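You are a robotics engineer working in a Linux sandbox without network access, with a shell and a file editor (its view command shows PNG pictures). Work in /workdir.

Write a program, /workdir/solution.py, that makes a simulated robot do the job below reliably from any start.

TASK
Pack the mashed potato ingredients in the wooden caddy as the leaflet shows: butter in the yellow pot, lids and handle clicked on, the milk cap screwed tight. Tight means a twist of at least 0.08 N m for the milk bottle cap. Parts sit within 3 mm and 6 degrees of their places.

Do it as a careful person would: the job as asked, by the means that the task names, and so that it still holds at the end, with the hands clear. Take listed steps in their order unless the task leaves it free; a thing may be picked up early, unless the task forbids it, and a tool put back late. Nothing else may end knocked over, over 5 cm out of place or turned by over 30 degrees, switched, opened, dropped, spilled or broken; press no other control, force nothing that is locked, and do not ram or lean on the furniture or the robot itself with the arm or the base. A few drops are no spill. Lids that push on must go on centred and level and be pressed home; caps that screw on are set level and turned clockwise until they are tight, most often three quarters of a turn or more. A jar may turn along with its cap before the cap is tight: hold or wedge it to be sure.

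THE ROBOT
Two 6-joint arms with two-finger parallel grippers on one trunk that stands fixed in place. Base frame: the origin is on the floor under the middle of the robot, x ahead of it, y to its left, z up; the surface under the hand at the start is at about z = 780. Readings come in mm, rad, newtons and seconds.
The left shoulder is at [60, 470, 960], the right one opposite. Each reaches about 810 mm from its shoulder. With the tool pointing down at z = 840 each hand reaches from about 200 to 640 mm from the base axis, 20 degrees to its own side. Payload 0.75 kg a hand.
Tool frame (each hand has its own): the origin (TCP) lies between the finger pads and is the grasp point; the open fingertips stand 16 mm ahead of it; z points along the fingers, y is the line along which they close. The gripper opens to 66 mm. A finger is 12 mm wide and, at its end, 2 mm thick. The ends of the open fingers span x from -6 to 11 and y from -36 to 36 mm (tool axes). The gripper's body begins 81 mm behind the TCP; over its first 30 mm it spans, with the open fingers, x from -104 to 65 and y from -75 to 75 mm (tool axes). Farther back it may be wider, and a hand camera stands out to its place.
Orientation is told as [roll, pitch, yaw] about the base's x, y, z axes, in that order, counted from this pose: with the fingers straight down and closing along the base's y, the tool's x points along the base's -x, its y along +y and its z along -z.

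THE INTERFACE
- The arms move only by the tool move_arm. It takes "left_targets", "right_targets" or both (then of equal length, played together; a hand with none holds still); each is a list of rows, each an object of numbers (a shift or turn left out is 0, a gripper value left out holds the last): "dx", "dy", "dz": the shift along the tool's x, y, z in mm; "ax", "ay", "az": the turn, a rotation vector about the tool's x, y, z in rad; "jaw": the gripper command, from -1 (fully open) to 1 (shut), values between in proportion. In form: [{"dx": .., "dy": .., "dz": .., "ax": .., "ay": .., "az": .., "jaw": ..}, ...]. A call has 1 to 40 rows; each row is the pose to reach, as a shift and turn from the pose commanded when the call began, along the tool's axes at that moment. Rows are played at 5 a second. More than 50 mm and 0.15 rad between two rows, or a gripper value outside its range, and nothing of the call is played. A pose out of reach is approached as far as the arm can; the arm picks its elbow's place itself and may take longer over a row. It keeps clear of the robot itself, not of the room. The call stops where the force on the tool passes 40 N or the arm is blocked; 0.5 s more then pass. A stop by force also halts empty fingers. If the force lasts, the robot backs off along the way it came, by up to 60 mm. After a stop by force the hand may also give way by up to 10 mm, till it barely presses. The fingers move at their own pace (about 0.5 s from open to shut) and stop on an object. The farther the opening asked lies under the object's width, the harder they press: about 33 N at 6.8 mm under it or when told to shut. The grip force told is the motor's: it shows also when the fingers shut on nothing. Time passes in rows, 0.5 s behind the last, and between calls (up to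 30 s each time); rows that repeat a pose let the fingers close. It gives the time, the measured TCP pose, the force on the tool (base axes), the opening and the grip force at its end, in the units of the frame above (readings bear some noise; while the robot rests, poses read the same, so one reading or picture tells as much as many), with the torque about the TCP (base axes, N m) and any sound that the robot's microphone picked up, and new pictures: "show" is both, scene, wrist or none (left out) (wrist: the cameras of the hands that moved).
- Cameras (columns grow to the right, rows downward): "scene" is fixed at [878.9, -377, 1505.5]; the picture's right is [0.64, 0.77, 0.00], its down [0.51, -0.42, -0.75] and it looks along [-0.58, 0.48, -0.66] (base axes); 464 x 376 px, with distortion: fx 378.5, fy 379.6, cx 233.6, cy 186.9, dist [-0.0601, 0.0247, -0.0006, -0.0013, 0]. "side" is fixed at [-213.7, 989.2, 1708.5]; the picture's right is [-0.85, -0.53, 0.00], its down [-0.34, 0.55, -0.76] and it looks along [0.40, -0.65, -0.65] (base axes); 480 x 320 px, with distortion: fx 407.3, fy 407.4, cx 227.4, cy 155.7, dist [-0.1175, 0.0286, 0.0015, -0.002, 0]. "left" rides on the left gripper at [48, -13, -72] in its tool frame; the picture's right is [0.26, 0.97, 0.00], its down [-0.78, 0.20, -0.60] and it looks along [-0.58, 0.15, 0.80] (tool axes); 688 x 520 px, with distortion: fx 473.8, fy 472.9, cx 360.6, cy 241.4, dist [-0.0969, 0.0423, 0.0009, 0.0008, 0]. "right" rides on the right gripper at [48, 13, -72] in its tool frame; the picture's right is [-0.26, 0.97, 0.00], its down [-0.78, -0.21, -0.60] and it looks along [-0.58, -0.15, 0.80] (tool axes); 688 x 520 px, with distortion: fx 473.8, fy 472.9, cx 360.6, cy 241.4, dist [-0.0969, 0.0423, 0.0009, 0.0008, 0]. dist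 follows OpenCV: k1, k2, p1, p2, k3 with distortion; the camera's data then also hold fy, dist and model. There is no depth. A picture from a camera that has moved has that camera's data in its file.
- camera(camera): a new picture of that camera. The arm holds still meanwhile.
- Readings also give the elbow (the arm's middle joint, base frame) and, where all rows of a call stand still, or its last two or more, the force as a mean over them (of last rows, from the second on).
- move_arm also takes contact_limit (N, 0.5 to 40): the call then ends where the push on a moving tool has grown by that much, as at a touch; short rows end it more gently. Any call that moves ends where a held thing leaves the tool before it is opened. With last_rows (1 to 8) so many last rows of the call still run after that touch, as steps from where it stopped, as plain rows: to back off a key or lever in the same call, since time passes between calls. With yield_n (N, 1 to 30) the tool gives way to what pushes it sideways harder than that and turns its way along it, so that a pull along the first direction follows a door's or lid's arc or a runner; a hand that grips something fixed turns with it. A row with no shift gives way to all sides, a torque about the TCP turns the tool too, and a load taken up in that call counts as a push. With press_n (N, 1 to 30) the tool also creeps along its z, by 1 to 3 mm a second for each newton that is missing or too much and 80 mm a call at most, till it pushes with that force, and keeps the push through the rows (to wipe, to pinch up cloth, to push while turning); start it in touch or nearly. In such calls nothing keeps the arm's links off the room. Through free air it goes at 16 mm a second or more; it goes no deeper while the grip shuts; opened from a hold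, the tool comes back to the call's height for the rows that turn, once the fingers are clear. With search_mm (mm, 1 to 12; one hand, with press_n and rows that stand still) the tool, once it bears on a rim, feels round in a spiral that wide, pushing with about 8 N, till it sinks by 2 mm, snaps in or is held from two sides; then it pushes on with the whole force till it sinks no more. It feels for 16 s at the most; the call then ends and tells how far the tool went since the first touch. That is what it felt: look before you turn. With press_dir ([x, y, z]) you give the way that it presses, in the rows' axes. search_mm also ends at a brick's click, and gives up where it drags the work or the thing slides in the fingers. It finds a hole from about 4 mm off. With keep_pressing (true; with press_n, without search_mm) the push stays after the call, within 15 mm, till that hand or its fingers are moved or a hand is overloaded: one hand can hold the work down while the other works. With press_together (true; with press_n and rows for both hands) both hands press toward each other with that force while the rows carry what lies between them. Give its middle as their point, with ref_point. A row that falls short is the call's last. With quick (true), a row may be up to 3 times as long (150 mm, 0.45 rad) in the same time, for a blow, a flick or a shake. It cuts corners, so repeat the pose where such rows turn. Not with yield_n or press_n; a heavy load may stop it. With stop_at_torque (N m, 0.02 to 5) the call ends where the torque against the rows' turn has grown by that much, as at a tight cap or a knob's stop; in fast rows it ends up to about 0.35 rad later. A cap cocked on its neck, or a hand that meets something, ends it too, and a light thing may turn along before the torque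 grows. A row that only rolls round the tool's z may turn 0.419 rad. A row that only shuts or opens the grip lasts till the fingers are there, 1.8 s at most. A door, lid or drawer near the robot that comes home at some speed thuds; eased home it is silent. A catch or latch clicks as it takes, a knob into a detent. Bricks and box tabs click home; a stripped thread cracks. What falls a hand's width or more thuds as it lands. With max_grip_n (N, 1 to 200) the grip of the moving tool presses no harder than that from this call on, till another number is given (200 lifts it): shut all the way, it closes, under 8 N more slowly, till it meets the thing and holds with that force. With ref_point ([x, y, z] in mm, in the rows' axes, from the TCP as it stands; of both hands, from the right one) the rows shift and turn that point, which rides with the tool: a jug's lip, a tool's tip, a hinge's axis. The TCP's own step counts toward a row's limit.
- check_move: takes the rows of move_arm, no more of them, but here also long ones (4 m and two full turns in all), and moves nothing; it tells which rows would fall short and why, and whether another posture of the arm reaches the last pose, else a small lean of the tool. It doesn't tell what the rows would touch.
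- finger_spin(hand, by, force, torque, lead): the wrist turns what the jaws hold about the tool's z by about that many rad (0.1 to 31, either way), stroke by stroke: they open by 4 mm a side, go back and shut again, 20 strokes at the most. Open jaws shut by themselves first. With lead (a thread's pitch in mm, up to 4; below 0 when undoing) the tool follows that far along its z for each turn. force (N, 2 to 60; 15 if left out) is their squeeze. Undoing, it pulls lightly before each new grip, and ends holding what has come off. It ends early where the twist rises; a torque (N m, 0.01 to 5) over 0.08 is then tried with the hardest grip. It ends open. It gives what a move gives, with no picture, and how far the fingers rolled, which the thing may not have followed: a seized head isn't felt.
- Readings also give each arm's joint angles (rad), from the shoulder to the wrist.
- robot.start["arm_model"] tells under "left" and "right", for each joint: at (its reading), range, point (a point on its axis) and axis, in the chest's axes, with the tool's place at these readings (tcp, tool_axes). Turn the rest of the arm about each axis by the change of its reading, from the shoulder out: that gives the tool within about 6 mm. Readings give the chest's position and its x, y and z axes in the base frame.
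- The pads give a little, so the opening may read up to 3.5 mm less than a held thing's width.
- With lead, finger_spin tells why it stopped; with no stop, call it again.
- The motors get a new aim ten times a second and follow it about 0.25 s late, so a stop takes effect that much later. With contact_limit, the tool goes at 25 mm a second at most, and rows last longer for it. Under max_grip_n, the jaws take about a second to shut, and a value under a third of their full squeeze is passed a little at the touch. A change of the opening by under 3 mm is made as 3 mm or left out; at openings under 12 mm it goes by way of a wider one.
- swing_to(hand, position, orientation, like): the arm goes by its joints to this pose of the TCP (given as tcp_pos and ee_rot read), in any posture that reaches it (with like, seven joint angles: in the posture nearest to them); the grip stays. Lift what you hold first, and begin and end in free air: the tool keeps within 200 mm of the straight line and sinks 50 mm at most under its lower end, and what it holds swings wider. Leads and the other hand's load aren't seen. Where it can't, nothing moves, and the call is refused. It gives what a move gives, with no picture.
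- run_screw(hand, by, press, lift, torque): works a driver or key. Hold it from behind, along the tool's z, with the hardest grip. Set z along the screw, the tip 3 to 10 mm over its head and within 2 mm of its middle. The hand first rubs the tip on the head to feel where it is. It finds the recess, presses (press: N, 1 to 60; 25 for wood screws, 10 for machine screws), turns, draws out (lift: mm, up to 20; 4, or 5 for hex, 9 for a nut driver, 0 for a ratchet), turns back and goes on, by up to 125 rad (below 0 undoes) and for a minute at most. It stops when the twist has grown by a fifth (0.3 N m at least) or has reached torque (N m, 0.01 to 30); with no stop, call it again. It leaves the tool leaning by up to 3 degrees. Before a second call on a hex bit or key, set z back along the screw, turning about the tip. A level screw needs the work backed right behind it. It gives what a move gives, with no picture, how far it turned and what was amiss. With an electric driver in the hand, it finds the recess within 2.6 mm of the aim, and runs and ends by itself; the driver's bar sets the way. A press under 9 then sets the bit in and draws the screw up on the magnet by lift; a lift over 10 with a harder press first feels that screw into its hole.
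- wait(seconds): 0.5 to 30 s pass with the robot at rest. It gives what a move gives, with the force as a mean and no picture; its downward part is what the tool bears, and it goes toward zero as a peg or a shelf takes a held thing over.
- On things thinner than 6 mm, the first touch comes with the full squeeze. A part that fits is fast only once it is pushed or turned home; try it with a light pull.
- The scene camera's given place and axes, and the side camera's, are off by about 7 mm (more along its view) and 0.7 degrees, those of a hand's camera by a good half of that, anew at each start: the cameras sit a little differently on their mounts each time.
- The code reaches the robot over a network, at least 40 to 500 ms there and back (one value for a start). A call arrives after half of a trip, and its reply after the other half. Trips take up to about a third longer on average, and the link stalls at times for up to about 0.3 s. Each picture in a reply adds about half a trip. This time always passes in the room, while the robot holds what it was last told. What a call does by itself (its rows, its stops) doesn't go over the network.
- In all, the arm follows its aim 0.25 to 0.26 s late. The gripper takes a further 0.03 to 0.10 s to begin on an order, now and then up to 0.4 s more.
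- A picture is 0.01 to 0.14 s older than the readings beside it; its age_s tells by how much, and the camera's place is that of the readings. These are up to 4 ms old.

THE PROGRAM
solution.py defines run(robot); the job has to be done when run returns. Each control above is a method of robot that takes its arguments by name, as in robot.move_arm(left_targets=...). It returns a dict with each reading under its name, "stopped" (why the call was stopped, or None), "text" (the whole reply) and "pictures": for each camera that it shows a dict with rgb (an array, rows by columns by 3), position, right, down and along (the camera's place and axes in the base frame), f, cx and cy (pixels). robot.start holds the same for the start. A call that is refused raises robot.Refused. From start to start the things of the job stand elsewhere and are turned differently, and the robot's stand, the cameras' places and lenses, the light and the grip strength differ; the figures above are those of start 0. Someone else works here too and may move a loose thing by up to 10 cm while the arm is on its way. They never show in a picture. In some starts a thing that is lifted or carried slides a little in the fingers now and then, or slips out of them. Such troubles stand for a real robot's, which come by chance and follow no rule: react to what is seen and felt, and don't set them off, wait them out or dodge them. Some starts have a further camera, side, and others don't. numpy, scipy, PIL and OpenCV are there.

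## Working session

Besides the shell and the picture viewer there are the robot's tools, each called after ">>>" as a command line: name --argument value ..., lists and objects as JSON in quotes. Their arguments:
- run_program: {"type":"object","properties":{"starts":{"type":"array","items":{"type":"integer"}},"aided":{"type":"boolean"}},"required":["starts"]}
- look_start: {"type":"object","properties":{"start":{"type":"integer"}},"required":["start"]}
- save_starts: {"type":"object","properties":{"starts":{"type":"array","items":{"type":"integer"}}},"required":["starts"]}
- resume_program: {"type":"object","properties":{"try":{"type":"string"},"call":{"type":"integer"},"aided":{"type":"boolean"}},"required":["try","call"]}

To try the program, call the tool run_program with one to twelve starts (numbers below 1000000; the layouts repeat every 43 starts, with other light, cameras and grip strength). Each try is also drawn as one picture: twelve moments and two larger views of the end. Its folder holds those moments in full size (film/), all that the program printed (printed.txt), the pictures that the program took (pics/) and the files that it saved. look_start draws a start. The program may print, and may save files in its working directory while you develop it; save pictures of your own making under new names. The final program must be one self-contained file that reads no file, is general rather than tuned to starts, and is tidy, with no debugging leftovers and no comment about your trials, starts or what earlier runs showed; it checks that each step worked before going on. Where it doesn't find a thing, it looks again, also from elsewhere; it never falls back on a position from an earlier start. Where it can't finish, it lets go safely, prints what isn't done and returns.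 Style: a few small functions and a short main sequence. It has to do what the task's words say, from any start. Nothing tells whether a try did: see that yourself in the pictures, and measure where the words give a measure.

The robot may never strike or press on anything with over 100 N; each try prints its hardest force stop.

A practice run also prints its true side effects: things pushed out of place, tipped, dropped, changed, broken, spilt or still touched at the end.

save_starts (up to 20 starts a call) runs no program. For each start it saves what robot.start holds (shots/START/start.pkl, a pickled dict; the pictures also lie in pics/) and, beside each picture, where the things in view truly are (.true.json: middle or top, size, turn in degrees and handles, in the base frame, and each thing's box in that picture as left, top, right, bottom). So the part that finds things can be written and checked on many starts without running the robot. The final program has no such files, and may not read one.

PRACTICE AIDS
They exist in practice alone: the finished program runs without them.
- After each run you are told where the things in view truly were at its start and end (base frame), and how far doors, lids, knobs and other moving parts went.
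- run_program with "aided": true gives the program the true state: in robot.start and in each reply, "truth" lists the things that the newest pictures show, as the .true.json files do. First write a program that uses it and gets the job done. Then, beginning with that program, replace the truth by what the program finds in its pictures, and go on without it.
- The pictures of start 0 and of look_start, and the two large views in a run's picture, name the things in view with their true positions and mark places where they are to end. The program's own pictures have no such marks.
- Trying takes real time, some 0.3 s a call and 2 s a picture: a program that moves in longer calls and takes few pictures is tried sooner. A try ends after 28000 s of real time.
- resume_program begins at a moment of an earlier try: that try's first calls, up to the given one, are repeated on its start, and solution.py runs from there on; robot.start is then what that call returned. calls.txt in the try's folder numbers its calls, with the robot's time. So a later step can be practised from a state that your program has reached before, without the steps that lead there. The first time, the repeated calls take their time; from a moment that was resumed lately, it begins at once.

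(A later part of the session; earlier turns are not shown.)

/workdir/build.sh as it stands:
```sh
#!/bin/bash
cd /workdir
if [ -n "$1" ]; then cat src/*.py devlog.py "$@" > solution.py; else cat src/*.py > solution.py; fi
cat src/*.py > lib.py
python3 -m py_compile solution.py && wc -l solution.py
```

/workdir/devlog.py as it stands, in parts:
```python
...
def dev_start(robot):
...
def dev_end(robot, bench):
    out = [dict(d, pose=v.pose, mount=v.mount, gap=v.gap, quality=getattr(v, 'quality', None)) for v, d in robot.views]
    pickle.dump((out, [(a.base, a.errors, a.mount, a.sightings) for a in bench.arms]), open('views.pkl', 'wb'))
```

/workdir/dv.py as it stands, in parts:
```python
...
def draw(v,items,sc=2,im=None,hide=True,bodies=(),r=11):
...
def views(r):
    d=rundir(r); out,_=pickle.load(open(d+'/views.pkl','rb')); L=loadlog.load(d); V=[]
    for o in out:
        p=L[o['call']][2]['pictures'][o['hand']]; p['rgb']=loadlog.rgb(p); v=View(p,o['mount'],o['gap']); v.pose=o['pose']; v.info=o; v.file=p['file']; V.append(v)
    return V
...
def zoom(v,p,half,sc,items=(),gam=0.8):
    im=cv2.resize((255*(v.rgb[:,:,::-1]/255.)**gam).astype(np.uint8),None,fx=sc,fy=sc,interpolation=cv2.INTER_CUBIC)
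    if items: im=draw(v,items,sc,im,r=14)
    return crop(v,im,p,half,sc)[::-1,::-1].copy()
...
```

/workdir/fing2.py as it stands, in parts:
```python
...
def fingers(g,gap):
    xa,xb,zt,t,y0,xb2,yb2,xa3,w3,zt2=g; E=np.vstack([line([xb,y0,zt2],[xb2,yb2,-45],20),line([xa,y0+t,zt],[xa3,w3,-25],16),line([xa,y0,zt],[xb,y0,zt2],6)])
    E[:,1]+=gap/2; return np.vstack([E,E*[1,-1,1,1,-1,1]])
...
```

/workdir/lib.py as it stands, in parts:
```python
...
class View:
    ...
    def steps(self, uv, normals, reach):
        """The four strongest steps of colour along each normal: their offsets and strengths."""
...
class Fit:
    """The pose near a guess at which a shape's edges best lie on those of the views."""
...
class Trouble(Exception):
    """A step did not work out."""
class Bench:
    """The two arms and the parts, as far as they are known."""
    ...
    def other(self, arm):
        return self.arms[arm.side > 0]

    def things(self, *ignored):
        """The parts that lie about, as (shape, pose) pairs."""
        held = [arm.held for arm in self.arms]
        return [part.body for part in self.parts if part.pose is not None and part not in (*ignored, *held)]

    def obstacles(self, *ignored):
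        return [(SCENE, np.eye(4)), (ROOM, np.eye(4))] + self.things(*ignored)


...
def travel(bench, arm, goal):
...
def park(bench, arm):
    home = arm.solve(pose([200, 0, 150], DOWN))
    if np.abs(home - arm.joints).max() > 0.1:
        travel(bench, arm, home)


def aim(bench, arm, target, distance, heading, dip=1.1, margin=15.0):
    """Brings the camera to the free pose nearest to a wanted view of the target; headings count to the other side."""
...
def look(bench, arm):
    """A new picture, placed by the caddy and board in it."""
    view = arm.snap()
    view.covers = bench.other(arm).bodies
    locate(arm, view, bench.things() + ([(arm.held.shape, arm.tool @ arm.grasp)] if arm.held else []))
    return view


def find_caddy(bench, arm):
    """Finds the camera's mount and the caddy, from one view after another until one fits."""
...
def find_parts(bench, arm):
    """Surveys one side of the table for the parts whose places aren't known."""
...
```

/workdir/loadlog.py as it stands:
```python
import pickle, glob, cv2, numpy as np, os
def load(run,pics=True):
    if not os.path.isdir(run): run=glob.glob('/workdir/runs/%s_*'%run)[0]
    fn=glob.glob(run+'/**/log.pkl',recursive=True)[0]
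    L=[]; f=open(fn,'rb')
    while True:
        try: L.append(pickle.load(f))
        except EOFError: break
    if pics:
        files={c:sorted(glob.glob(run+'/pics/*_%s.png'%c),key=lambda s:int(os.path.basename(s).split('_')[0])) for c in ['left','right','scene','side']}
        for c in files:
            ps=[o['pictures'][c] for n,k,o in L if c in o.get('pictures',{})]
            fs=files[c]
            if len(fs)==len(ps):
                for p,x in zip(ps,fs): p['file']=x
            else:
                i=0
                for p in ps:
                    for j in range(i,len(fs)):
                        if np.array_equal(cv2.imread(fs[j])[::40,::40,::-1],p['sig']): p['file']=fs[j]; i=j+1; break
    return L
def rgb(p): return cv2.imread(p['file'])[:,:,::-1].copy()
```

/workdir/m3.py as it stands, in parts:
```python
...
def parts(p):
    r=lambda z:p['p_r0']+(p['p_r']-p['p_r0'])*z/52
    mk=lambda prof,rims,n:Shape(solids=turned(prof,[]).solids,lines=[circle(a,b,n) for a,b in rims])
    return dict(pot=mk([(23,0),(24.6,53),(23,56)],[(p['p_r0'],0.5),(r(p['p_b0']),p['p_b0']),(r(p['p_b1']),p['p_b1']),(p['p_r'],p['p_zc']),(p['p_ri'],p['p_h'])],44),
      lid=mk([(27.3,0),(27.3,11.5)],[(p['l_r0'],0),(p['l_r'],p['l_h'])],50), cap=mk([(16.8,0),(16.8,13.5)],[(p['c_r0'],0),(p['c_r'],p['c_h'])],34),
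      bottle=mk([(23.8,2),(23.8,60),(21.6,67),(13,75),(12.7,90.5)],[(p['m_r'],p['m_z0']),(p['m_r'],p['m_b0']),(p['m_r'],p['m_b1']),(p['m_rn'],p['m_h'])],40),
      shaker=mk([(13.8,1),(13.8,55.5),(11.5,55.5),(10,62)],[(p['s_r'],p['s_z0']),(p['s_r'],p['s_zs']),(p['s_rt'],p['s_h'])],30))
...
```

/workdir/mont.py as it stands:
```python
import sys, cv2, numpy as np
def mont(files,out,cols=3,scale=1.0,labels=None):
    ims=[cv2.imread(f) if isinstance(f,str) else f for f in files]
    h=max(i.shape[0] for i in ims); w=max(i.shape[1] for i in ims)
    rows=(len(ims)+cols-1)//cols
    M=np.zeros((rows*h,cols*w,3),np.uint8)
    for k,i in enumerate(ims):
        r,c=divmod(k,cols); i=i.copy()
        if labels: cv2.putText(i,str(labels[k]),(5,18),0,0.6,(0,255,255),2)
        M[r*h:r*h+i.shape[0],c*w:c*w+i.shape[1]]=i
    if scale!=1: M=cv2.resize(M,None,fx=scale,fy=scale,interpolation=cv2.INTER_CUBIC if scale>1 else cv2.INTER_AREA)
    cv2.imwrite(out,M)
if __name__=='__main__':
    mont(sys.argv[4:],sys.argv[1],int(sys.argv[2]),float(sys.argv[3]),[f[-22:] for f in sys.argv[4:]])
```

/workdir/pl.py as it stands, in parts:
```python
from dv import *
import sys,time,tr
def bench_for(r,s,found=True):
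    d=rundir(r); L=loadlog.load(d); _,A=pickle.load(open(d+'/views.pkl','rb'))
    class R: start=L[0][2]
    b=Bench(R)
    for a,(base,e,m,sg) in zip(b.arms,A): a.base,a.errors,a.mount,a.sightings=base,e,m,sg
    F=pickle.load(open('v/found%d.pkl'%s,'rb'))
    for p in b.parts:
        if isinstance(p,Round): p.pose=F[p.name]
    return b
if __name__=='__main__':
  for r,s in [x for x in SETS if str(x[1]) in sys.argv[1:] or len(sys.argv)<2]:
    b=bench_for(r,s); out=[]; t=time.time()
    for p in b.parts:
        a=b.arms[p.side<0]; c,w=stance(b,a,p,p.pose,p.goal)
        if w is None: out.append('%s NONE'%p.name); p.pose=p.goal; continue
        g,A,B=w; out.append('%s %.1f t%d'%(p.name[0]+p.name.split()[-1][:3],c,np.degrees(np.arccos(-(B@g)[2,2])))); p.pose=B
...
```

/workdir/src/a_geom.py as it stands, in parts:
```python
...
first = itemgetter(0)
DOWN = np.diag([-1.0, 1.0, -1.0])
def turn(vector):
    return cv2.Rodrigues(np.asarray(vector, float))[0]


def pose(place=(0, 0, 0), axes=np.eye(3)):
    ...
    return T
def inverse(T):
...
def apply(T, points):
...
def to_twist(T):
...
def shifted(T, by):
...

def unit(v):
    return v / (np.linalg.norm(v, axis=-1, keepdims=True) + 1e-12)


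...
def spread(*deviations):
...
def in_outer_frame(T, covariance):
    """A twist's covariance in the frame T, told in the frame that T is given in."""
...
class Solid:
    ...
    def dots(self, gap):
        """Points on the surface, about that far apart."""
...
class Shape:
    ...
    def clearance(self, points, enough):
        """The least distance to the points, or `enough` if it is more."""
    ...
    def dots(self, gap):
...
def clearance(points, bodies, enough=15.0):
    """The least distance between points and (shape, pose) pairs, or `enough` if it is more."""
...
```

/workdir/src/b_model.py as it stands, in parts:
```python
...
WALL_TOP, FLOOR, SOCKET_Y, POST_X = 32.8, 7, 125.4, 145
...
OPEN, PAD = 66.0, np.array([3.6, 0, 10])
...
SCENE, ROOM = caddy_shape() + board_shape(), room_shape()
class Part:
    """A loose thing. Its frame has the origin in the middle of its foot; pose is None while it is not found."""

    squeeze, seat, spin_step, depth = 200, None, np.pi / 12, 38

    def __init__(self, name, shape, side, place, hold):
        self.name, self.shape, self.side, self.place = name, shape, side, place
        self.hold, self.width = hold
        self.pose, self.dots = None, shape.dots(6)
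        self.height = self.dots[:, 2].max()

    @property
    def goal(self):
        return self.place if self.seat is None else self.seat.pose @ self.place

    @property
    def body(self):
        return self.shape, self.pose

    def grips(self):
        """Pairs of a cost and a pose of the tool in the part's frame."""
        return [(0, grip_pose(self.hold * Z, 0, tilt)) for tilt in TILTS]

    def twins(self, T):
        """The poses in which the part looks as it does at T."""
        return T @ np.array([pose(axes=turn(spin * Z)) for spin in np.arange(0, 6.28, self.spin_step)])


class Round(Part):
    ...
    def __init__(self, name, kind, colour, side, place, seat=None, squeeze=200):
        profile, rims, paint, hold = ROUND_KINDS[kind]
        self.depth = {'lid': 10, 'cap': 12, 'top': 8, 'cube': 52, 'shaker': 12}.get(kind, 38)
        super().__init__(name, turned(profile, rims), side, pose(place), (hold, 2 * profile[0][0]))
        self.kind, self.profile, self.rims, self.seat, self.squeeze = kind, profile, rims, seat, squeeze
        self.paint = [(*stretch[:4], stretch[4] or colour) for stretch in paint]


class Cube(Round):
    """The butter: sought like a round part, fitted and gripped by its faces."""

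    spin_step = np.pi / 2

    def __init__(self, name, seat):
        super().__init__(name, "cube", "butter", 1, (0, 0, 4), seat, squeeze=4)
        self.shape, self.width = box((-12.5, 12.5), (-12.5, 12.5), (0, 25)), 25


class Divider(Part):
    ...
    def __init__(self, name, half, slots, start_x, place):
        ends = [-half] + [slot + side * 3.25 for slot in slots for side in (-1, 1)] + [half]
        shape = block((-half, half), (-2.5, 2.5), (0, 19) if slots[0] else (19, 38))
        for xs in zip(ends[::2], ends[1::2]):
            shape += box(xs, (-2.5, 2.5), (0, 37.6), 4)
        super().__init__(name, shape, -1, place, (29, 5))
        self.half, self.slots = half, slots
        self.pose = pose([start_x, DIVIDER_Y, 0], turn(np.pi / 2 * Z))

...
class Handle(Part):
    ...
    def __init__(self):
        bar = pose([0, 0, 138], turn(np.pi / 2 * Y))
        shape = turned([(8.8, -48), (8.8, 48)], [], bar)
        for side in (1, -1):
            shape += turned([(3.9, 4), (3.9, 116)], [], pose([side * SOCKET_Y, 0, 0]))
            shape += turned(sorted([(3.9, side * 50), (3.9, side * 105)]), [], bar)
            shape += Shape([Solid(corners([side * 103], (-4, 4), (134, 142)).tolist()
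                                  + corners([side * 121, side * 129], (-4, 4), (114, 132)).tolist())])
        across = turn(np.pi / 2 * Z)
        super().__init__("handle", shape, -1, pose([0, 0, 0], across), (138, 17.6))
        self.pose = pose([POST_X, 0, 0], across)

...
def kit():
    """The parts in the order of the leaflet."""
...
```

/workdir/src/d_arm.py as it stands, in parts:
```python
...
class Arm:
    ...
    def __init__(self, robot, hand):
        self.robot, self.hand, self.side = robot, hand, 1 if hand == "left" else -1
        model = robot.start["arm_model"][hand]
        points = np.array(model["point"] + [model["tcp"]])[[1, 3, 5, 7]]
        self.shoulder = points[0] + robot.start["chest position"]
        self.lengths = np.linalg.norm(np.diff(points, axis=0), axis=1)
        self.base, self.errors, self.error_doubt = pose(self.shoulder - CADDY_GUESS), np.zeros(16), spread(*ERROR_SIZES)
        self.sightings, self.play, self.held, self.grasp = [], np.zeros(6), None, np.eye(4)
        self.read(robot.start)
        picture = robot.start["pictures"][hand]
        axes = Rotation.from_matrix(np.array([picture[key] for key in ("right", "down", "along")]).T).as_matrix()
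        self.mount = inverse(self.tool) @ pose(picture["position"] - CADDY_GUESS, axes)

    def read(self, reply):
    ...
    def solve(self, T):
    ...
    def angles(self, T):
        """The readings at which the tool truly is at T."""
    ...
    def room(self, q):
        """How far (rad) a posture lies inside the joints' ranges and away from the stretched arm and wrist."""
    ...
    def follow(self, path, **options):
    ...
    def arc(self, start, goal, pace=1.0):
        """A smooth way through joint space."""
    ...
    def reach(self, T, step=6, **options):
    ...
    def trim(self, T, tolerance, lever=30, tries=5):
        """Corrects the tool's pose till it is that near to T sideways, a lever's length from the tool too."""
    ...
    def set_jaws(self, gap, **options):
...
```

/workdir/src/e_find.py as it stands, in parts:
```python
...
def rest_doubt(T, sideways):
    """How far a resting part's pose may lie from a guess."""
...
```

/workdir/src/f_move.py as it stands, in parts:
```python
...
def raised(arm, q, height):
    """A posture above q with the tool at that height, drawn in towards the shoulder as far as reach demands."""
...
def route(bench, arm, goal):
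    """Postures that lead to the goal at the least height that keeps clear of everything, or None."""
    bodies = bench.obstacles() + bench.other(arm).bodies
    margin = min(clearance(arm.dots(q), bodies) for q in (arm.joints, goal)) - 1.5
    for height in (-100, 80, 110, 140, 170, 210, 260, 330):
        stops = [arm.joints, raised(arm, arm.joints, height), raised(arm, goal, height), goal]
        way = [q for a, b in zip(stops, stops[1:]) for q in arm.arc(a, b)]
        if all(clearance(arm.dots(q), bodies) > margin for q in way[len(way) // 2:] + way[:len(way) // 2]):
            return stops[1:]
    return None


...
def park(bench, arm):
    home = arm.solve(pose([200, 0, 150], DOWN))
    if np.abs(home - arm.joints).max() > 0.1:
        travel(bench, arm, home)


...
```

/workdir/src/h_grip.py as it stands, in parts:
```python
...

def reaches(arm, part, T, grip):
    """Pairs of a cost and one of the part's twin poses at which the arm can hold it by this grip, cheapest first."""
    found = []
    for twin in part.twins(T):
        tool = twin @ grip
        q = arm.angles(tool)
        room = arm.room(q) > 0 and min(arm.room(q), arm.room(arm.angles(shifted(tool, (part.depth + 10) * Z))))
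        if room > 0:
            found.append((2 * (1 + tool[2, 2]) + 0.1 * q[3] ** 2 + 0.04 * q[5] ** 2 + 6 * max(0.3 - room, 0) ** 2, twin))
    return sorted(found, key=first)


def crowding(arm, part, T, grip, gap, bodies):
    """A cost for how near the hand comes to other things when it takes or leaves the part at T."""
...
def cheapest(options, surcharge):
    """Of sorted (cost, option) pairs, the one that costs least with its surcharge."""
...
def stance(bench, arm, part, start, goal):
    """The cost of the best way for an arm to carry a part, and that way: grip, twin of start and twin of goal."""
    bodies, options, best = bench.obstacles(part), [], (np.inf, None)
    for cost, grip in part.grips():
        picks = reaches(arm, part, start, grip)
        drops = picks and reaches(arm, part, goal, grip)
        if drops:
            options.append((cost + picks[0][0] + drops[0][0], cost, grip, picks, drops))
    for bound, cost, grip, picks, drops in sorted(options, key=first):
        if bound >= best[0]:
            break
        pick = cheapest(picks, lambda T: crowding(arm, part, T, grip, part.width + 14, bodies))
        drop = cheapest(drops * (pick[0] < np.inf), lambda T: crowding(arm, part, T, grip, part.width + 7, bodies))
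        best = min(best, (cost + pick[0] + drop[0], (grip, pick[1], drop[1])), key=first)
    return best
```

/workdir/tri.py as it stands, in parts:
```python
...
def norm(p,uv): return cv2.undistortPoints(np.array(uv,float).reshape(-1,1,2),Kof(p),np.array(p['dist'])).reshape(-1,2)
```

```bash
cd /workdir && python3 - <<'E'
s=open('src/h_grip.py').read()
s=s.replace('''        drop = cheapest(drops * (pick[0] < np.inf), lambda T: crowding(arm, part, T, grip, part.width + 7, bodies))
        best = min(best, (cost + pick[0] + drop[0], (grip, pick[1], drop[1])), key=first)
''','''        if cost + pick[0] + drops[0][0] < best[0]:
            drop = cheapest(drops, lambda T: crowding(arm, part, T, grip, part.width + 7, bodies))
            best = min(best, (cost + pick[0] + drop[0], (grip, pick[1], drop[1])), key=first)
''')
open('src/h_grip.py','w').write(s)
E
./build.sh && python3 pl.py
```

```text
1095 solution.py
3 [518. -50.] 5s long divider NONE; ldiv 0.8 t25; rdiv 0.3 t4; ypot 1.6 t40; gpot 0.7 t29; bpot 0.7 t29; ppot 0.1 t14; butter NONE; ylid 1.9 t40; glid 0.7 t29; blid 0.7 t29; plid 0.4 t14; mbot 0.1 t14; mcap 0.2 t14; ssal 1.7 t50; ppep 0.0 t0; stop 0.2 t4; ptop 0.1 t0; hhan 2.1 t52
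0 [318. 100.] 6s ldiv 0.4 t14; left short divider NONE; rdiv 0.3 t10; ypot 0.0 t4; gpot 0.0 t0; bpot 0.0 t4; ppot 0.0 t0; butter NONE; ylid 0.1 t4; glid 0.1 t0; blid 0.1 t0; plid 0.1 t0; mbot 0.0 t4; mcap 0.2 t10; ssal 0.0 t0; ppep 0.0 t0; stop 0.1 t0; ptop 0.1 t0; hhan 1.3 t41
4 [418. -50.] 5s ldiv 0.2 t0; ldiv 0.3 t4; rdiv 0.2 t4; ypot 0.3 t25; gpot 0.2 t14; bpot 0.1 t10; ppot 0.0 t0; butter NONE; ylid 0.5 t25; glid 0.3 t14; blid 0.2 t10; plid 0.1 t0; mbot 0.0 t4; mcap 0.0 t0; ssal 0.0 t0; ppep 0.0 t0; stop 0.1 t0; ptop 0.1 t0; hhan 0.7 t31
9 [518.  50.] 3s long divider NONE; left short divider NONE; rdiv 1.3 t35; ypot 0.5 t25; gpot 0.1 t10; bpot 0.1 t10; ppot 0.0 t0; butter NONE; ylid 0.5 t19; glid 0.2 t10; blid 0.3 t10; plid 0.2 t4; mbot 0.6 t29; mcap 0.7 t29; ssal 0.3 t20; ppep 0.1 t10; stop 0.4 t20; pepper top NONE; handle NONE
15 [318. -50.] 6s ldiv 0.2 t0; ldiv 0.3 t4; rdiv 0.3 t4; ypot 0.1 t10; gpot 0.0 t4; bpot 0.0 t4; ppot 0.0 t0; butter NONE; ylid 0.1 t10; glid 0.1 t4; blid 0.2 t0; plid 0.1 t0; mbot 0.0 t4; mcap 0.0 t0; ssal 2.2 t50; ppep 0.0 t0; stop 0.1 t0; ptop 0.1 t5; hhan 0.2 t14
16 [468. -50.] 4s ldiv 0.3 t4; ldiv 0.4 t14; rdiv 0.2 t4; ypot 1.0 t35; gpot 0.4 t19; bpot 0.2 t19; ppot 0.1 t10; butter NONE; ylid 0.9 t35; glid 0.4 t19; blid 0.4 t19; plid 0.2 t4; mbot 0.0 t4; mcap 0.0 t4; ssal 0.0 t0; ppep 0.0 t0; stop 0.1 t0; ptop 0.1 t0; hhan 1.3 t43
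20 [368.  50.] 8s ldiv 0.3 t10; ldiv 1.1 t29; rdiv 0.2 t4; ypot 0.0 t4; gpot 0.0 t0; bpot 0.0 t4; ppot 1.8 t45; butter NONE; ylid 0.2 t4; glid 0.1 t0; blid 0.1 t0; plid 0.1 t0; mbot 0.0 t4; mcap 0.0 t4; ssal 0.0 t0; ppep 0.0 t0; stop 0.1 t0; ptop 0.3 t5; hhan 1.2 t43
22 [468.  50.] 4s ldiv 0.9 t25; ldiv 4.3 t50; rdiv 0.6 t19; ypot 0.1 t14; gpot 0.0 t0; bpot 0.0 t4; ppot 0.0 t0; butter NONE; ylid 0.3 t10; glid 0.1 t0; blid 0.1 t0; plid 0.1 t0; mbot 0.3 t19; mcap 0.3 t19; ssal 0.2 t15; ppep 0.0 t0; stop 0.2 t10; ptop 0.1 t5; handle NONE
27 [468. 100.] 5s ldiv 2.1 t35; left short divider NONE; rdiv 1.6 t40; ypot 0.0 t4; gpot 0.0 t0; bpot 0.0 t4; ppot 0.0 t0; butter NONE; ylid 0.1 t4; glid 0.1 t0; blid 0.1 t0; plid 0.1 t0; mbot 0.6 t25; mcap 0.7 t29; ssal 0.3 t20; ppep 1.7 t54; stop 0.6 t20; ptop 0.3 t10; handle NONE
6 [418. -50.] 5s ldiv 0.2 t0; ldiv 0.3 t4; rdiv 0.2 t4; ypot 0.5 t25; gpot 0.2 t14; bpot 0.1 t10; ppot 0.0 t0; butter NONE; ylid 0.5 t25; glid 0.3 t10; blid 0.2 t10; plid 0.1 t0; mbot 0.0 t4; mcap 0.0 t0; ssal 0.0 t0; ppep 0.0 t0; stop 0.1 t0; ptop 0.1 t0; hhan 0.7 t31
14 [318. -50.] 6s ldiv 0.2 t0; ldiv 0.3 t4; rdiv 0.3 t4; ypot 0.1 t10; gpot 0.0 t4; bpot 0.0 t4; ppot 0.0 t0; butter NONE; ylid 0.2 t10; glid 0.1 t0; blid 0.1 t0; plid 0.1 t0; mbot 0.0 t0; mcap 0.1 t4; ssal 0.0 t0; ppep 0.0 t0; stop 0.1 t0; ptop 0.4 t10; hhan 0.1 t14
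```

```bash
cd /workdir && python3 - <<'E'
s=open('src/h_grip.py').read()
s=s.replace('''def reaches(arm, part, T, grip):
    """Pairs of a cost and one of the part's twin poses at which the arm can hold it by this grip, cheapest first."""
    found = []
    for twin in part.twins(T):''','''def reaches(arm, twins, grip, rise):
    """Pairs of a cost and one of a part's twin poses at which the arm can hold it by this grip, cheapest first."""
    found = []
    for twin in twins:''').replace("(part.depth + 10) * Z","rise * Z")
s=s.replace("bench.obstacles(part), []","bench.obstacles(part, part.seat), []")
s=s.replace("reaches(arm, part, start, grip)","reaches(arm, spins(start, part.spin_steps[0]), grip, 20)").replace("reaches(arm, part, goal, grip)","reaches(arm, spins(goal, part.spin_steps[1]), grip, part.depth + 8)")
open('src/h_grip.py','w').write(s)
s=open('src/b_model.py').read()
s=s.replace("squeeze, seat, spin_step, depth = 200, None, np.pi / 12, 38","squeeze, seat, spin_steps, depth = 200, None, (np.pi / 12, np.pi / 12), 38")
s=s.replace("spin_step = np.pi / 2\n","spin_steps = np.pi / 2, np.pi / 12\n").replace("spin_step = np.pi\n","spin_steps = np.pi, np.pi\n")
s=s.replace('''
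    def twins(self, T):
        """The poses in which the part looks as it does at T."""
        return T @ np.array([pose(axes=turn(spin * Z)) for spin in np.arange(0, 6.28, self.spin_step)])
''','')
s=s.replace('"cube", "butter", 1, (0, 0, 4)','"cube", "butter", 1, (0, 0, 35)').replace("'cube': 52","'cube': 21")
s=s.replace("self.half, self.slots = half, slots","self.half, self.slots, self.depth = half, slots, 26 if slots[0] else 38")
s=s.replace("self.pose = pose([POST_X, 0, 0], across)","self.pose, self.depth = pose([POST_X, 0, 0], across), 30")
open('src/b_model.py','w').write(s)
s=open('src/a_geom.py').read()
s=s.replace('''def unit(v):''','''def spins(T, step):
    """The poses that T takes as it turns round its own z in such steps."""
    return T @ np.array([pose(axes=turn(spin * Z)) for spin in np.arange(0, 6.28, step)])


def unit(v):''')
open('src/a_geom.py','w').write(s)
E
cat >> devlog.py <<'E'


def save(robot, bench, label):
    P = bench.parts
    state = dict(start={k: v for k, v in robot.start0.items()}, parts=[p.pose for p in P], extra=getattr(bench, 'extra', None),
                 arms=[{k: (P.index(v) if k == 'held' and v else v) for k, v in vars(a).items() if k not in ('robot', 'reply')} for a in bench.arms])
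    pickle.dump(state, open('ck_%s_%d.pkl' % (label.replace(' ', '_'), robot.n + robot.n0), 'wb'))


def restore(robot, run, call):
    import glob
    state = pickle.load(open(glob.glob('/workdir/runs/%s*/ck_*_%d.pkl' % (run, call))[0], 'rb'))
    now, robot.start = robot.start, state['start']
    robot.start0, robot.n0 = state['start'], call
    bench = Bench(robot)
    for p, T in zip(bench.parts, state['parts']): p.pose = T
    for a, d in zip(bench.arms, state['arms']):
        vars(a).update(d); a.held = None if d['held'] is None else bench.parts[d['held']]
        if a.hand + '_tcp_pos' in now: a.read(now)
    bench.extra = state['extra']
    return bench


def truth_of(reply, origin):
    return {t['name']: (np.array(t['centre']) - origin, t['tilt'], t['yaw']) for t in reply.get('truth', [])}
E
sed -i 's/s._put(.start.,{},robot.start); s.n=0/s._put("start",{},robot.start); s.n=0; s.n0=0; s.start0=robot.start/' devlog.py
cat > src/i_carry.py <<'E'


# ---------------------------------------------------------------- taking and leaving parts

def near_tool(arm, view):
    """Places the view by the arm's own reckoning."""
    view.pose = arm.tool @ arm.mount
    return view


def hover(bench, arm, part, grip):
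    """Brings the open hand over the part, where its camera sees it well."""
    bodies, lead = bench.obstacles(), part.height - part.hold + 28
    for back, aside in product((lead, lead + 20, lead - 12), (15, 0, 30, -15)):
        q = arm.angles(part.pose @ grip @ pose([aside, 0, -back]))
        if arm.room(q) > 0 and clearance(arm.dots(q), bodies) > 4:
            return travel(bench, arm, q)
    raise Trouble(f"the {arm.hand} hand cannot get over the {part.name}")


def pick(bench, arm, part, grip):
    arm.set_jaws(OPEN, max_grip_n=part.squeeze)
    hover(bench, arm, part, grip)
    view = near_tool(arm, look(bench, arm))
    doubt = rest_doubt(part.pose, 3) if isinstance(part, Round) else spread(2, 1, 1, .005, .005, .005)
    fit = Fit(part.shape, part.pose, doubt + spread(0, 0, 1.5, 0, 0, 0), [view], bench.obstacles(part), (10, 6, 4, 2, 1))
    print(' pick', part.name, 'q %.2f n %d' % (fit.quality, fit.count), to_twist(inverse(part.pose) @ fit.pose) * [1, 1, 1, 57, 57, 57])
    part.pose = fit.pose
    tool = part.pose @ grip
    arm.reach(tool @ pose(-(part.height - part.hold + 12) * Z), gap=part.width + 14)
    arm.trim(tool @ pose(-(part.height - part.hold + 12) * Z), 1.5)
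    arm.reach(tool, 4)
    arm.trim(tool, 1.2)
    before = arm.tool
    arm.set_jaws(0)
    print('   gap %.1f' % arm.gap, 'miss', to_twist(inverse(tool) @ before)[:3], to_twist(inverse(tool) @ arm.tool) * [1, 1, 1, 57, 57, 57])
    if abs(arm.gap + 1.5 - part.width) > 3.5:
        raise Trouble(f"the fingers missed the {part.name}")
    grasp = inverse(arm.tool) @ part.pose
    centre = apply(grasp, apply(grip, PAD))
    level = np.cross(grasp[:3, :3] @ grip[:3, 1], Y) * ([1, 0, 1] if isinstance(part, (Divider, Cube)) else 0)
    arm.held, arm.grasp = part, pose(centre * [1, 0, 1], turn(level * np.ones(3))) @ pose(-centre) @ grasp
    arm.reach(shifted(arm.tool, 20 * Z if isinstance(part, Round) else 30 * Z), 4)


def in_hand(bench, arm):
    """Measures how the held part sits in the fingers."""
    part, view = arm.held, look(bench, arm)
    tool = view.pose @ inverse(arm.mount)
    doubt = in_outer_frame(inverse(arm.grasp) @ pose(PAD), spread(2, 0.4, 1.5, 0.02, 0.04, 0.01))
    fit = Fit(part.shape, tool @ arm.grasp, doubt, [view], bench.things(), (10, 6, 4, 2, 1))
    grasp = inverse(arm.tool) @ fit.pose
    print('   in hand q %.2f n %d' % (fit.quality, fit.count), to_twist(inverse(tool @ arm.grasp) @ fit.pose) * [1, 1, 1, 57, 57, 57], 'view %.2f %d' % view.quality[:2], to_twist(inverse(arm.tool) @ tool)[:3])
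    if fit.quality > 0.5 and fit.count > 15:
        arm.grasp = grasp


def release(bench, arm):
    part = arm.held
    arm.set_jaws(part.width + 7)
    part.pose, arm.held = arm.tool @ arm.grasp, None
    arm.reach(arm.tool @ pose(-(part.height - part.hold + 20) * Z), 4)
E
cat > t_a.py <<'E'


def run(robot):
    robot = dev_start(robot); bench = Bench(robot)
    try:
        for arm in bench.arms: arm.follow(arm.arc(arm.joints, arm.solve(pose([200, 0, 150], DOWN))))
        for arm in bench.arms:
            robot.tag = 'first'; find_caddy(bench, arm); robot.tag = 'survey'
            find_parts(bench, arm); park(bench, arm)
        print([round(float(getattr(p, 'score', 0)), 2) for p in bench.parts])
        save(robot, bench, 'surveyed'); robot.tag = 'work'
        part = bench.parts[0]; arm = bench.arms[1]
        grip, part.pose, goal = stance(bench, arm, part, part.pose, part.goal)[1]
        pick(bench, arm, part, grip)
        above = shifted(goal, (part.depth + 8) * Z)
        travel(bench, arm, arm.angles(above @ inverse(arm.grasp)))
        in_hand(bench, arm)
        save(robot, bench, 'above')
    finally:
        dev_end(robot, bench)
E
./build.sh t_a.py
```

```text
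1233 solution.py
```

>>> run_program --starts '[6]' --aided true

```text
start 6: the program ran to its end; ended at 224 s after 82 calls; force stops 0; side effects: caddy long is still touched; picture: runs/013_start6/film.png
truly, at the start (base frame, mm): long divider middle [560.0, -330.0, 811.0], turned -90.0 degrees; short divider middle [515.0, -330.0, 811.0], turned -90.0 degrees; short divider middle [470.0, -330.0, 811.0], turned -90.0 degrees; garlic pot middle [344.0, 320.0, 820.0], turned -33.0 degrees; celery leaves pot middle [353.0, 240.0, 820.0], turned -90.0 degrees; cream cheese pot middle [353.0, 155.0, 820.0], turned -90.0 degrees; butter pot middle [455.0, 351.0, 820.0], turned 156.0 degrees; butter cube middle [443.0, 240.0, 804.0], turned -78.0 degrees; small milk bottle middle [363.0, -245.0, 837.0], turned -90.0 degrees; salt shaker middle [408.0, -370.0, 823.0], turned -90.0 degrees; pepper shaker middle [408.0, -432.0, 823.0], turned -90.0 degrees; purple pot lid middle [533.0, 240.0, 798.0], turned -90.0 degrees; green pot lid middle [443.0, 155.0, 798.0], turned -90.0 degrees; blue pot lid middle [533.0, 325.0, 798.0], turned -90.0 degrees; yellow pot lid middle [533.0, 155.0, 798.0], turned -90.0 degrees; milk bottle cap middle [348.0, -315.0, 799.0], turned -90.0 degrees
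truly, at the end (base frame, mm): long divider middle [416.0, -48.0, 853.0], turned -91.0 degrees; short divider middle [515.0, -330.0, 811.0], turned -90.0 degrees; short divider middle [470.0, -330.0, 811.0], turned -90.0 degrees; garlic pot middle [344.0, 320.0, 820.0], turned -33.0 degrees; celery leaves pot middle [353.0, 240.0, 820.0], turned -90.0 degrees; cream cheese pot middle [353.0, 155.0, 820.0], turned -90.0 degrees; butter pot middle [455.0, 351.0, 820.0], turned 156.0 degrees; butter cube middle [443.0, 240.0, 804.0], turned -78.0 degrees; small milk bottle middle [363.0, -245.0, 837.0], turned -90.0 degrees; salt shaker middle [408.0, -370.0, 823.0], turned -90.0 degrees; pepper shaker middle [408.0, -432.0, 823.0], turned -90.0 degrees; purple pot lid middle [533.0, 240.0, 798.0], turned -90.0 degrees; green pot lid middle [443.0, 155.0, 798.0], turned -90.0 degrees; blue pot lid middle [533.0, 325.0, 798.0], turned -90.0 degrees; yellow pot lid middle [533.0, 155.0, 798.0], turned -90.0 degrees; milk bottle cap middle [348.0, -315.0, 799.0], turned -90.0 degrees
[0.0, 0.0, 0.0, 0.68, 0.54, 0.54, 0.53, 0.66, 0.78, 0.75, 0.69, 0.77, 0.69, 0.76, 0.7, 0.55, 0.64, 0.65, 0.0]
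 pick long divider q 0.72 n 139 [-0.86  0.39 -0.26 -0.   -0.11 -0.03]
   gap 3.8 miss [-0.34  0.01  1.51] [-0.55 -0.49  1.72  0.21  0.07 -0.27]
   in hand q 0.58 n 22 [ 0.7   1.13 -1.1   0.8  -1.49 -0.6 ] view 0.71 48 [-0.02  0.02 -0.05]
```

```bash
cd /workdir && ls runs/013_start6 && cat > s1.py <<'E'
from dv import *
import sys
r=sys.argv[1]; V=views(r); K={p.name:p for p in kit()}
idx=[int(a) for a in sys.argv[2:]]
ims=[]
for i in idx:
    v=V[i]; items=[(SCENE,np.eye(4),(0,255,0))]
    for sh,T in v.info.get('items',[]): items.append((K[sh].shape,T,(255,0,255)))
    if v.info['held']: items.append((K[v.info['held']].shape,v.pose@inverse(v.mount)@v.info['grasp'],(0,255,255)))
    ims.append(draw(v,items,1,r=9)[::-1,::-1].copy())
mont(ims,'v/a.png',2 if len(ims)<5 else 3,1,idx)
print(len(V))
E
python3 s1.py 013 -2 -1
```

```text
calls.txt
ck_above_82.pkl
ck_surveyed_67.pkl
film
film.png
log.pkl
pics
printed.txt
solution.py
views.pkl
22
```

View /workdir/v/a.png

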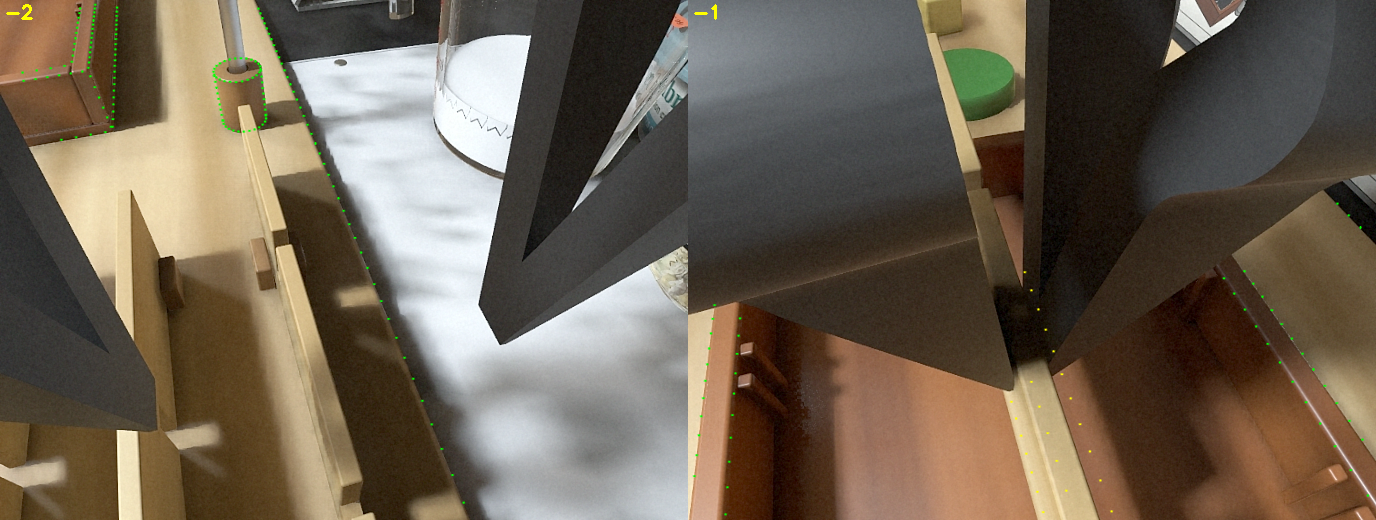

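```bash
cd /workdir && cat >> src/i_carry.py <<'E'


def watch(bench, arm, doubt):
    """Lets the other hand's camera measure how the part sits in this hand."""
    part, view = arm.held, look(bench, bench.other(arm))
    guess = arm.tool @ arm.grasp
    fit = Fit(part.shape, guess, doubt, [view], bench.things() + [(SCENE, np.eye(4))], (6, 4, 2, 1, 1))
    print('   watch q %.2f n %d' % (fit.quality, fit.count), to_twist(inverse(guess) @ fit.pose) * [1, 1, 1, 57, 57, 57], 'view %.2f %d' % view.quality[:2])
    view.items = [(part.name, fit.pose)]
    if fit.quality > 0.5 and fit.count > 15:
        arm.grasp = inverse(arm.tool) @ fit.pose
E
sed -i 's/quality=getattr(v, .quality., None))/quality=getattr(v, "quality", None), items=getattr(v, "items", []))/' devlog.py
cat >> devlog.py <<'E'


def state(arm, goal, label=''):
    r = arm.reply; h = arm.hand
    print('   %-8s' % label, to_twist(inverse(goal) @ arm.tool @ arm.grasp) * [1, 1, 1, 57, 57, 57], 'F', np.round(r[h + '_force']), 'gap %.1f' % arm.gap, r['stopped'] or '', ' '.join(l for l in r['text'].split('\n') if not l.startswith(('left_', 'right_', 'time', 'chest', 'truth')))[:300])
E
cat > t_b.py <<'E'


def run(robot):
    robot = dev_start(robot); bench = restore(robot, '013', 67)
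    try:
        part = bench.parts[0]; arm = bench.arms[1]; eye = bench.arms[0]
        grip, part.pose, goal = stance(bench, arm, part, part.pose, part.goal)[1]
        pick(bench, arm, part, grip)
        above = shifted(goal, (part.depth + 8) * Z)
        travel(bench, arm, arm.angles(above @ inverse(arm.grasp)))
        state(arm, goal, 'above')
        for h in (0.2, 1.3, 0.7):
            aim(bench, eye, (0, 30, 30), 280, h, 0.8)
            watch(bench, arm, spread(2, 2, 2, .02, .02, .02))
        state(arm, goal, 'above')
        T = shifted(goal, (part.depth + 2) * Z) @ inverse(arm.grasp)
        arm.reach(T, 3); state(arm, goal, 'low')
        arm.trim(T, 0.5, 100); state(arm, goal, 'trim')
        watch(bench, arm, spread(1, 1, 1, .01, .01, .01)); state(arm, goal, 'seen')
        save(robot, bench, 'low')
        arm.reach(shifted(goal, (part.depth - 8) * Z) @ inverse(arm.grasp), 2); state(arm, goal, 'down')
        watch(bench, arm, spread(2, 2, 2, .02, .02, .02)); state(arm, goal, 'seen')
        save(robot, bench, 'down')
        print(arm.reply['text'])
    finally:
        dev_end(robot, bench)
E
./build.sh t_b.py
```

```text
1255 solution.py
```

>>> resume_program --try "013_start6" --call 67 --aided true

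```text
start 6: the program crashed; ended at 234 s after 19 calls; force stops 0; side effects: caddy long is still touched; picture: runs/014_start6/film.png
truly, at the start (base frame, mm): long divider middle [560.0, -330.0, 811.0], turned -90.0 degrees; short divider middle [515.0, -330.0, 811.0], turned -90.0 degrees; short divider middle [470.0, -330.0, 811.0], turned -90.0 degrees; garlic pot middle [344.0, 320.0, 820.0], turned -33.0 degrees; celery leaves pot middle [353.0, 240.0, 820.0], turned -90.0 degrees; cream cheese pot middle [353.0, 155.0, 820.0], turned -90.0 degrees; butter pot middle [455.0, 351.0, 820.0], turned 156.0 degrees; butter cube middle [443.0, 240.0, 804.0], turned -78.0 degrees; small milk bottle middle [363.0, -245.0, 837.0], turned -90.0 degrees; salt shaker middle [408.0, -370.0, 823.0], turned -90.0 degrees; pepper shaker middle [408.0, -432.0, 823.0], turned -90.0 degrees; purple pot lid middle [533.0, 240.0, 798.0], turned -90.0 degrees; green pot lid middle [443.0, 155.0, 798.0], turned -90.0 degrees; blue pot lid middle [533.0, 325.0, 798.0], turned -90.0 degrees; yellow pot lid middle [533.0, 155.0, 798.0], turned -90.0 degrees; milk bottle cap middle [348.0, -315.0, 799.0], turned -90.0 degrees
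truly, at the end (base frame, mm): long divider middle [417.0, -51.0, 852.0], turned -91.0 degrees; short divider middle [515.0, -330.0, 811.0], turned -90.0 degrees; short divider middle [470.0, -330.0, 811.0], turned -90.0 degrees; garlic pot middle [344.0, 320.0, 820.0], turned -33.0 degrees; celery leaves pot middle [353.0, 240.0, 820.0], turned -90.0 degrees; cream cheese pot middle [353.0, 155.0, 820.0], turned -90.0 degrees; butter pot middle [455.0, 351.0, 820.0], turned 156.0 degrees; butter cube middle [443.0, 240.0, 804.0], turned -78.0 degrees; small milk bottle middle [363.0, -245.0, 837.0], turned -90.0 degrees; salt shaker middle [408.0, -370.0, 823.0], turned -90.0 degrees; pepper shaker middle [408.0, -432.0, 823.0], turned -90.0 degrees; purple pot lid middle [533.0, 240.0, 798.0], turned -90.0 degrees; green pot lid middle [443.0, 155.0, 798.0], turned -90.0 degrees; blue pot lid middle [533.0, 325.0, 798.0], turned -90.0 degrees; yellow pot lid middle [533.0, 155.0, 798.0], turned -90.0 degrees; milk bottle cap middle [348.0, -315.0, 799.0], turned -90.0 degrees
 pick long divider q 0.71 n 141 [-0.65  0.45 -0.09 -0.01 -0.1   0.08]
   gap 3.8 miss [-0.36 -0.52 -0.37] [-0.45 -1.31 -0.58 -0.08  0.12 -0.2 ]
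   above    [ 0.38 -0.83 36.14 -0.23 -0.05  0.06] F [1. 1. 2.] gap 3.8  right joints allow a turn about the tool's z of: [3.665, -2.269]
   watch q 0.55 n 176 [-1.23  1.    0.49 -0.21  0.23 -0.18] view 0.69 438
Traceback (most recent call last):
  File "solution.py", line 1242, in run
    aim(bench, eye, (0, 30, 30), 280, h, 0.8)
    ~~~^^^^^^^^^^^^^^^^^^^^^^^^^^^^^^^^^^^^^^
  File "solution.py", line 979, in aim
    return travel(bench, arm, q)
  File "solution.py", line 959, in travel
    raise Trouble(f"the {arm.hand} hand finds no free way")
<run_path>.Trouble: the left hand finds no free way
```

```bash
cd /workdir && python3 - <<'E'
s=open('src/f_move.py').read()
s=s.replace('''    for height in (-100, 80, 110, 140, 170, 210, 260, 330):
        stops = [arm.joints, raised(arm, arm.joints, height), raised(arm, goal, height), goal]
''','''    for detour, height in product(([], [arm.home]), (-100, 80, 110, 140, 170, 210, 260, 330)):
        stops = [arm.joints, raised(arm, arm.joints, height), *detour, raised(arm, goal, height), goal]
''')
s=s.replace('''    home = arm.solve(pose([200, 0, 150], DOWN))
    if np.abs(home - arm.joints).max() > 0.1:
        travel(bench, arm, home)''','''    if np.abs(arm.home - arm.joints).max() > 0.1:
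        travel(bench, arm, arm.home)''')
open('src/f_move.py','w').write(s)
s=open('src/d_arm.py').read()
s=s.replace('''        self.read(robot.start)
''','''        self.home = self.solve(pose([200, 0, 150], DOWN))
        self.read(robot.start)
''')
open('src/d_arm.py','w').write(s)
E
cat > s1.py <<'E'
from dv import *
import sys
r=sys.argv[1]; V=views(r); K={p.name:p for p in kit()}
idx=[int(a) for a in sys.argv[2:]]
ims=[]; sc=2 if len(idx)==1 else 1
for i in idx:
    v=V[i]; items=[(SCENE,np.eye(4),(0,255,0))]
    for sh,T in v.info.get('items',[]): items.append((K[sh].shape,T,(255,0,255)))
    if v.info['held']: items.append((K[v.info['held']].shape,v.pose@inverse(v.mount)@v.info['grasp'],(0,255,255)))
    ims.append(draw(v,items,sc,r=9)[::-1,::-1].copy())
mont(ims,'v/a.png',min(len(ims),2 if len(ims)<5 else 3),1 if len(ims)<5 else .67,idx)
print(len(V))
E
python3 - <<'E'
s=open('/workdir/loadlog.py').read()
print(s[:10])
E
ls runs/014_start6 runs/014_start6/pics; python3 s1.py 014 -1
```

```text
import pic
runs/014_start6:
calls.txt
film
film.png
log.pkl
pics
printed.txt
solution.py
views.pkl

runs/014_start6/pics:
093_right.json
093_right.png
111_left.json
111_left.png
2
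```

View /workdir/v/a.png

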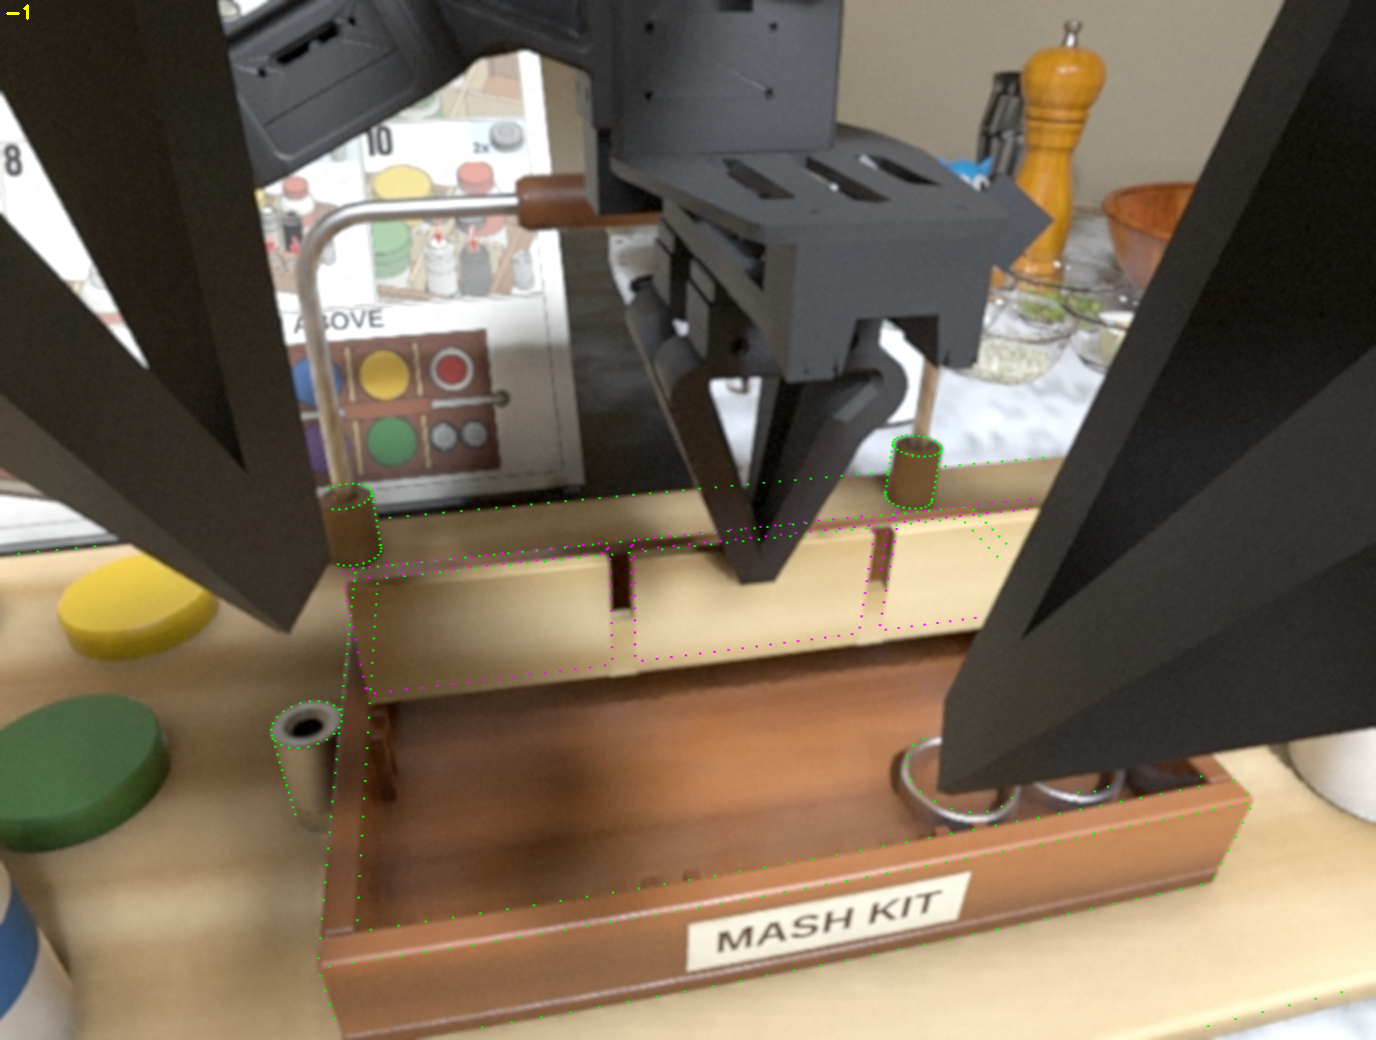

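```bash
cd /workdir && python3 - <<'E'
from dv import *
V=views('014'); v=V[-1]; K={p.name:p for p in kit()}
T=v.info['items'][0][1]; print(T, v.pose[:3,3], np.linalg.norm(v.pose[:3,3]-T[:3,3]))
a=zoom(v,apply(T,np.array([60,0,19.])),330,5,[(K['long divider'].shape,T,(255,0,255))]); b=zoom(v,apply(T,np.array([60,0,19.])),330,5)
mont([a,b],'v/a.png',2)
E
```

```text
[[ 0.   -1.   -0.01 -0.17]
 [ 1.    0.    0.   -0.86]
 [-0.   -0.01  1.   43.62]
 [ 0.    0.    0.    1.  ]] [-209.07   71.7   212.71] 278.38146263648406
```

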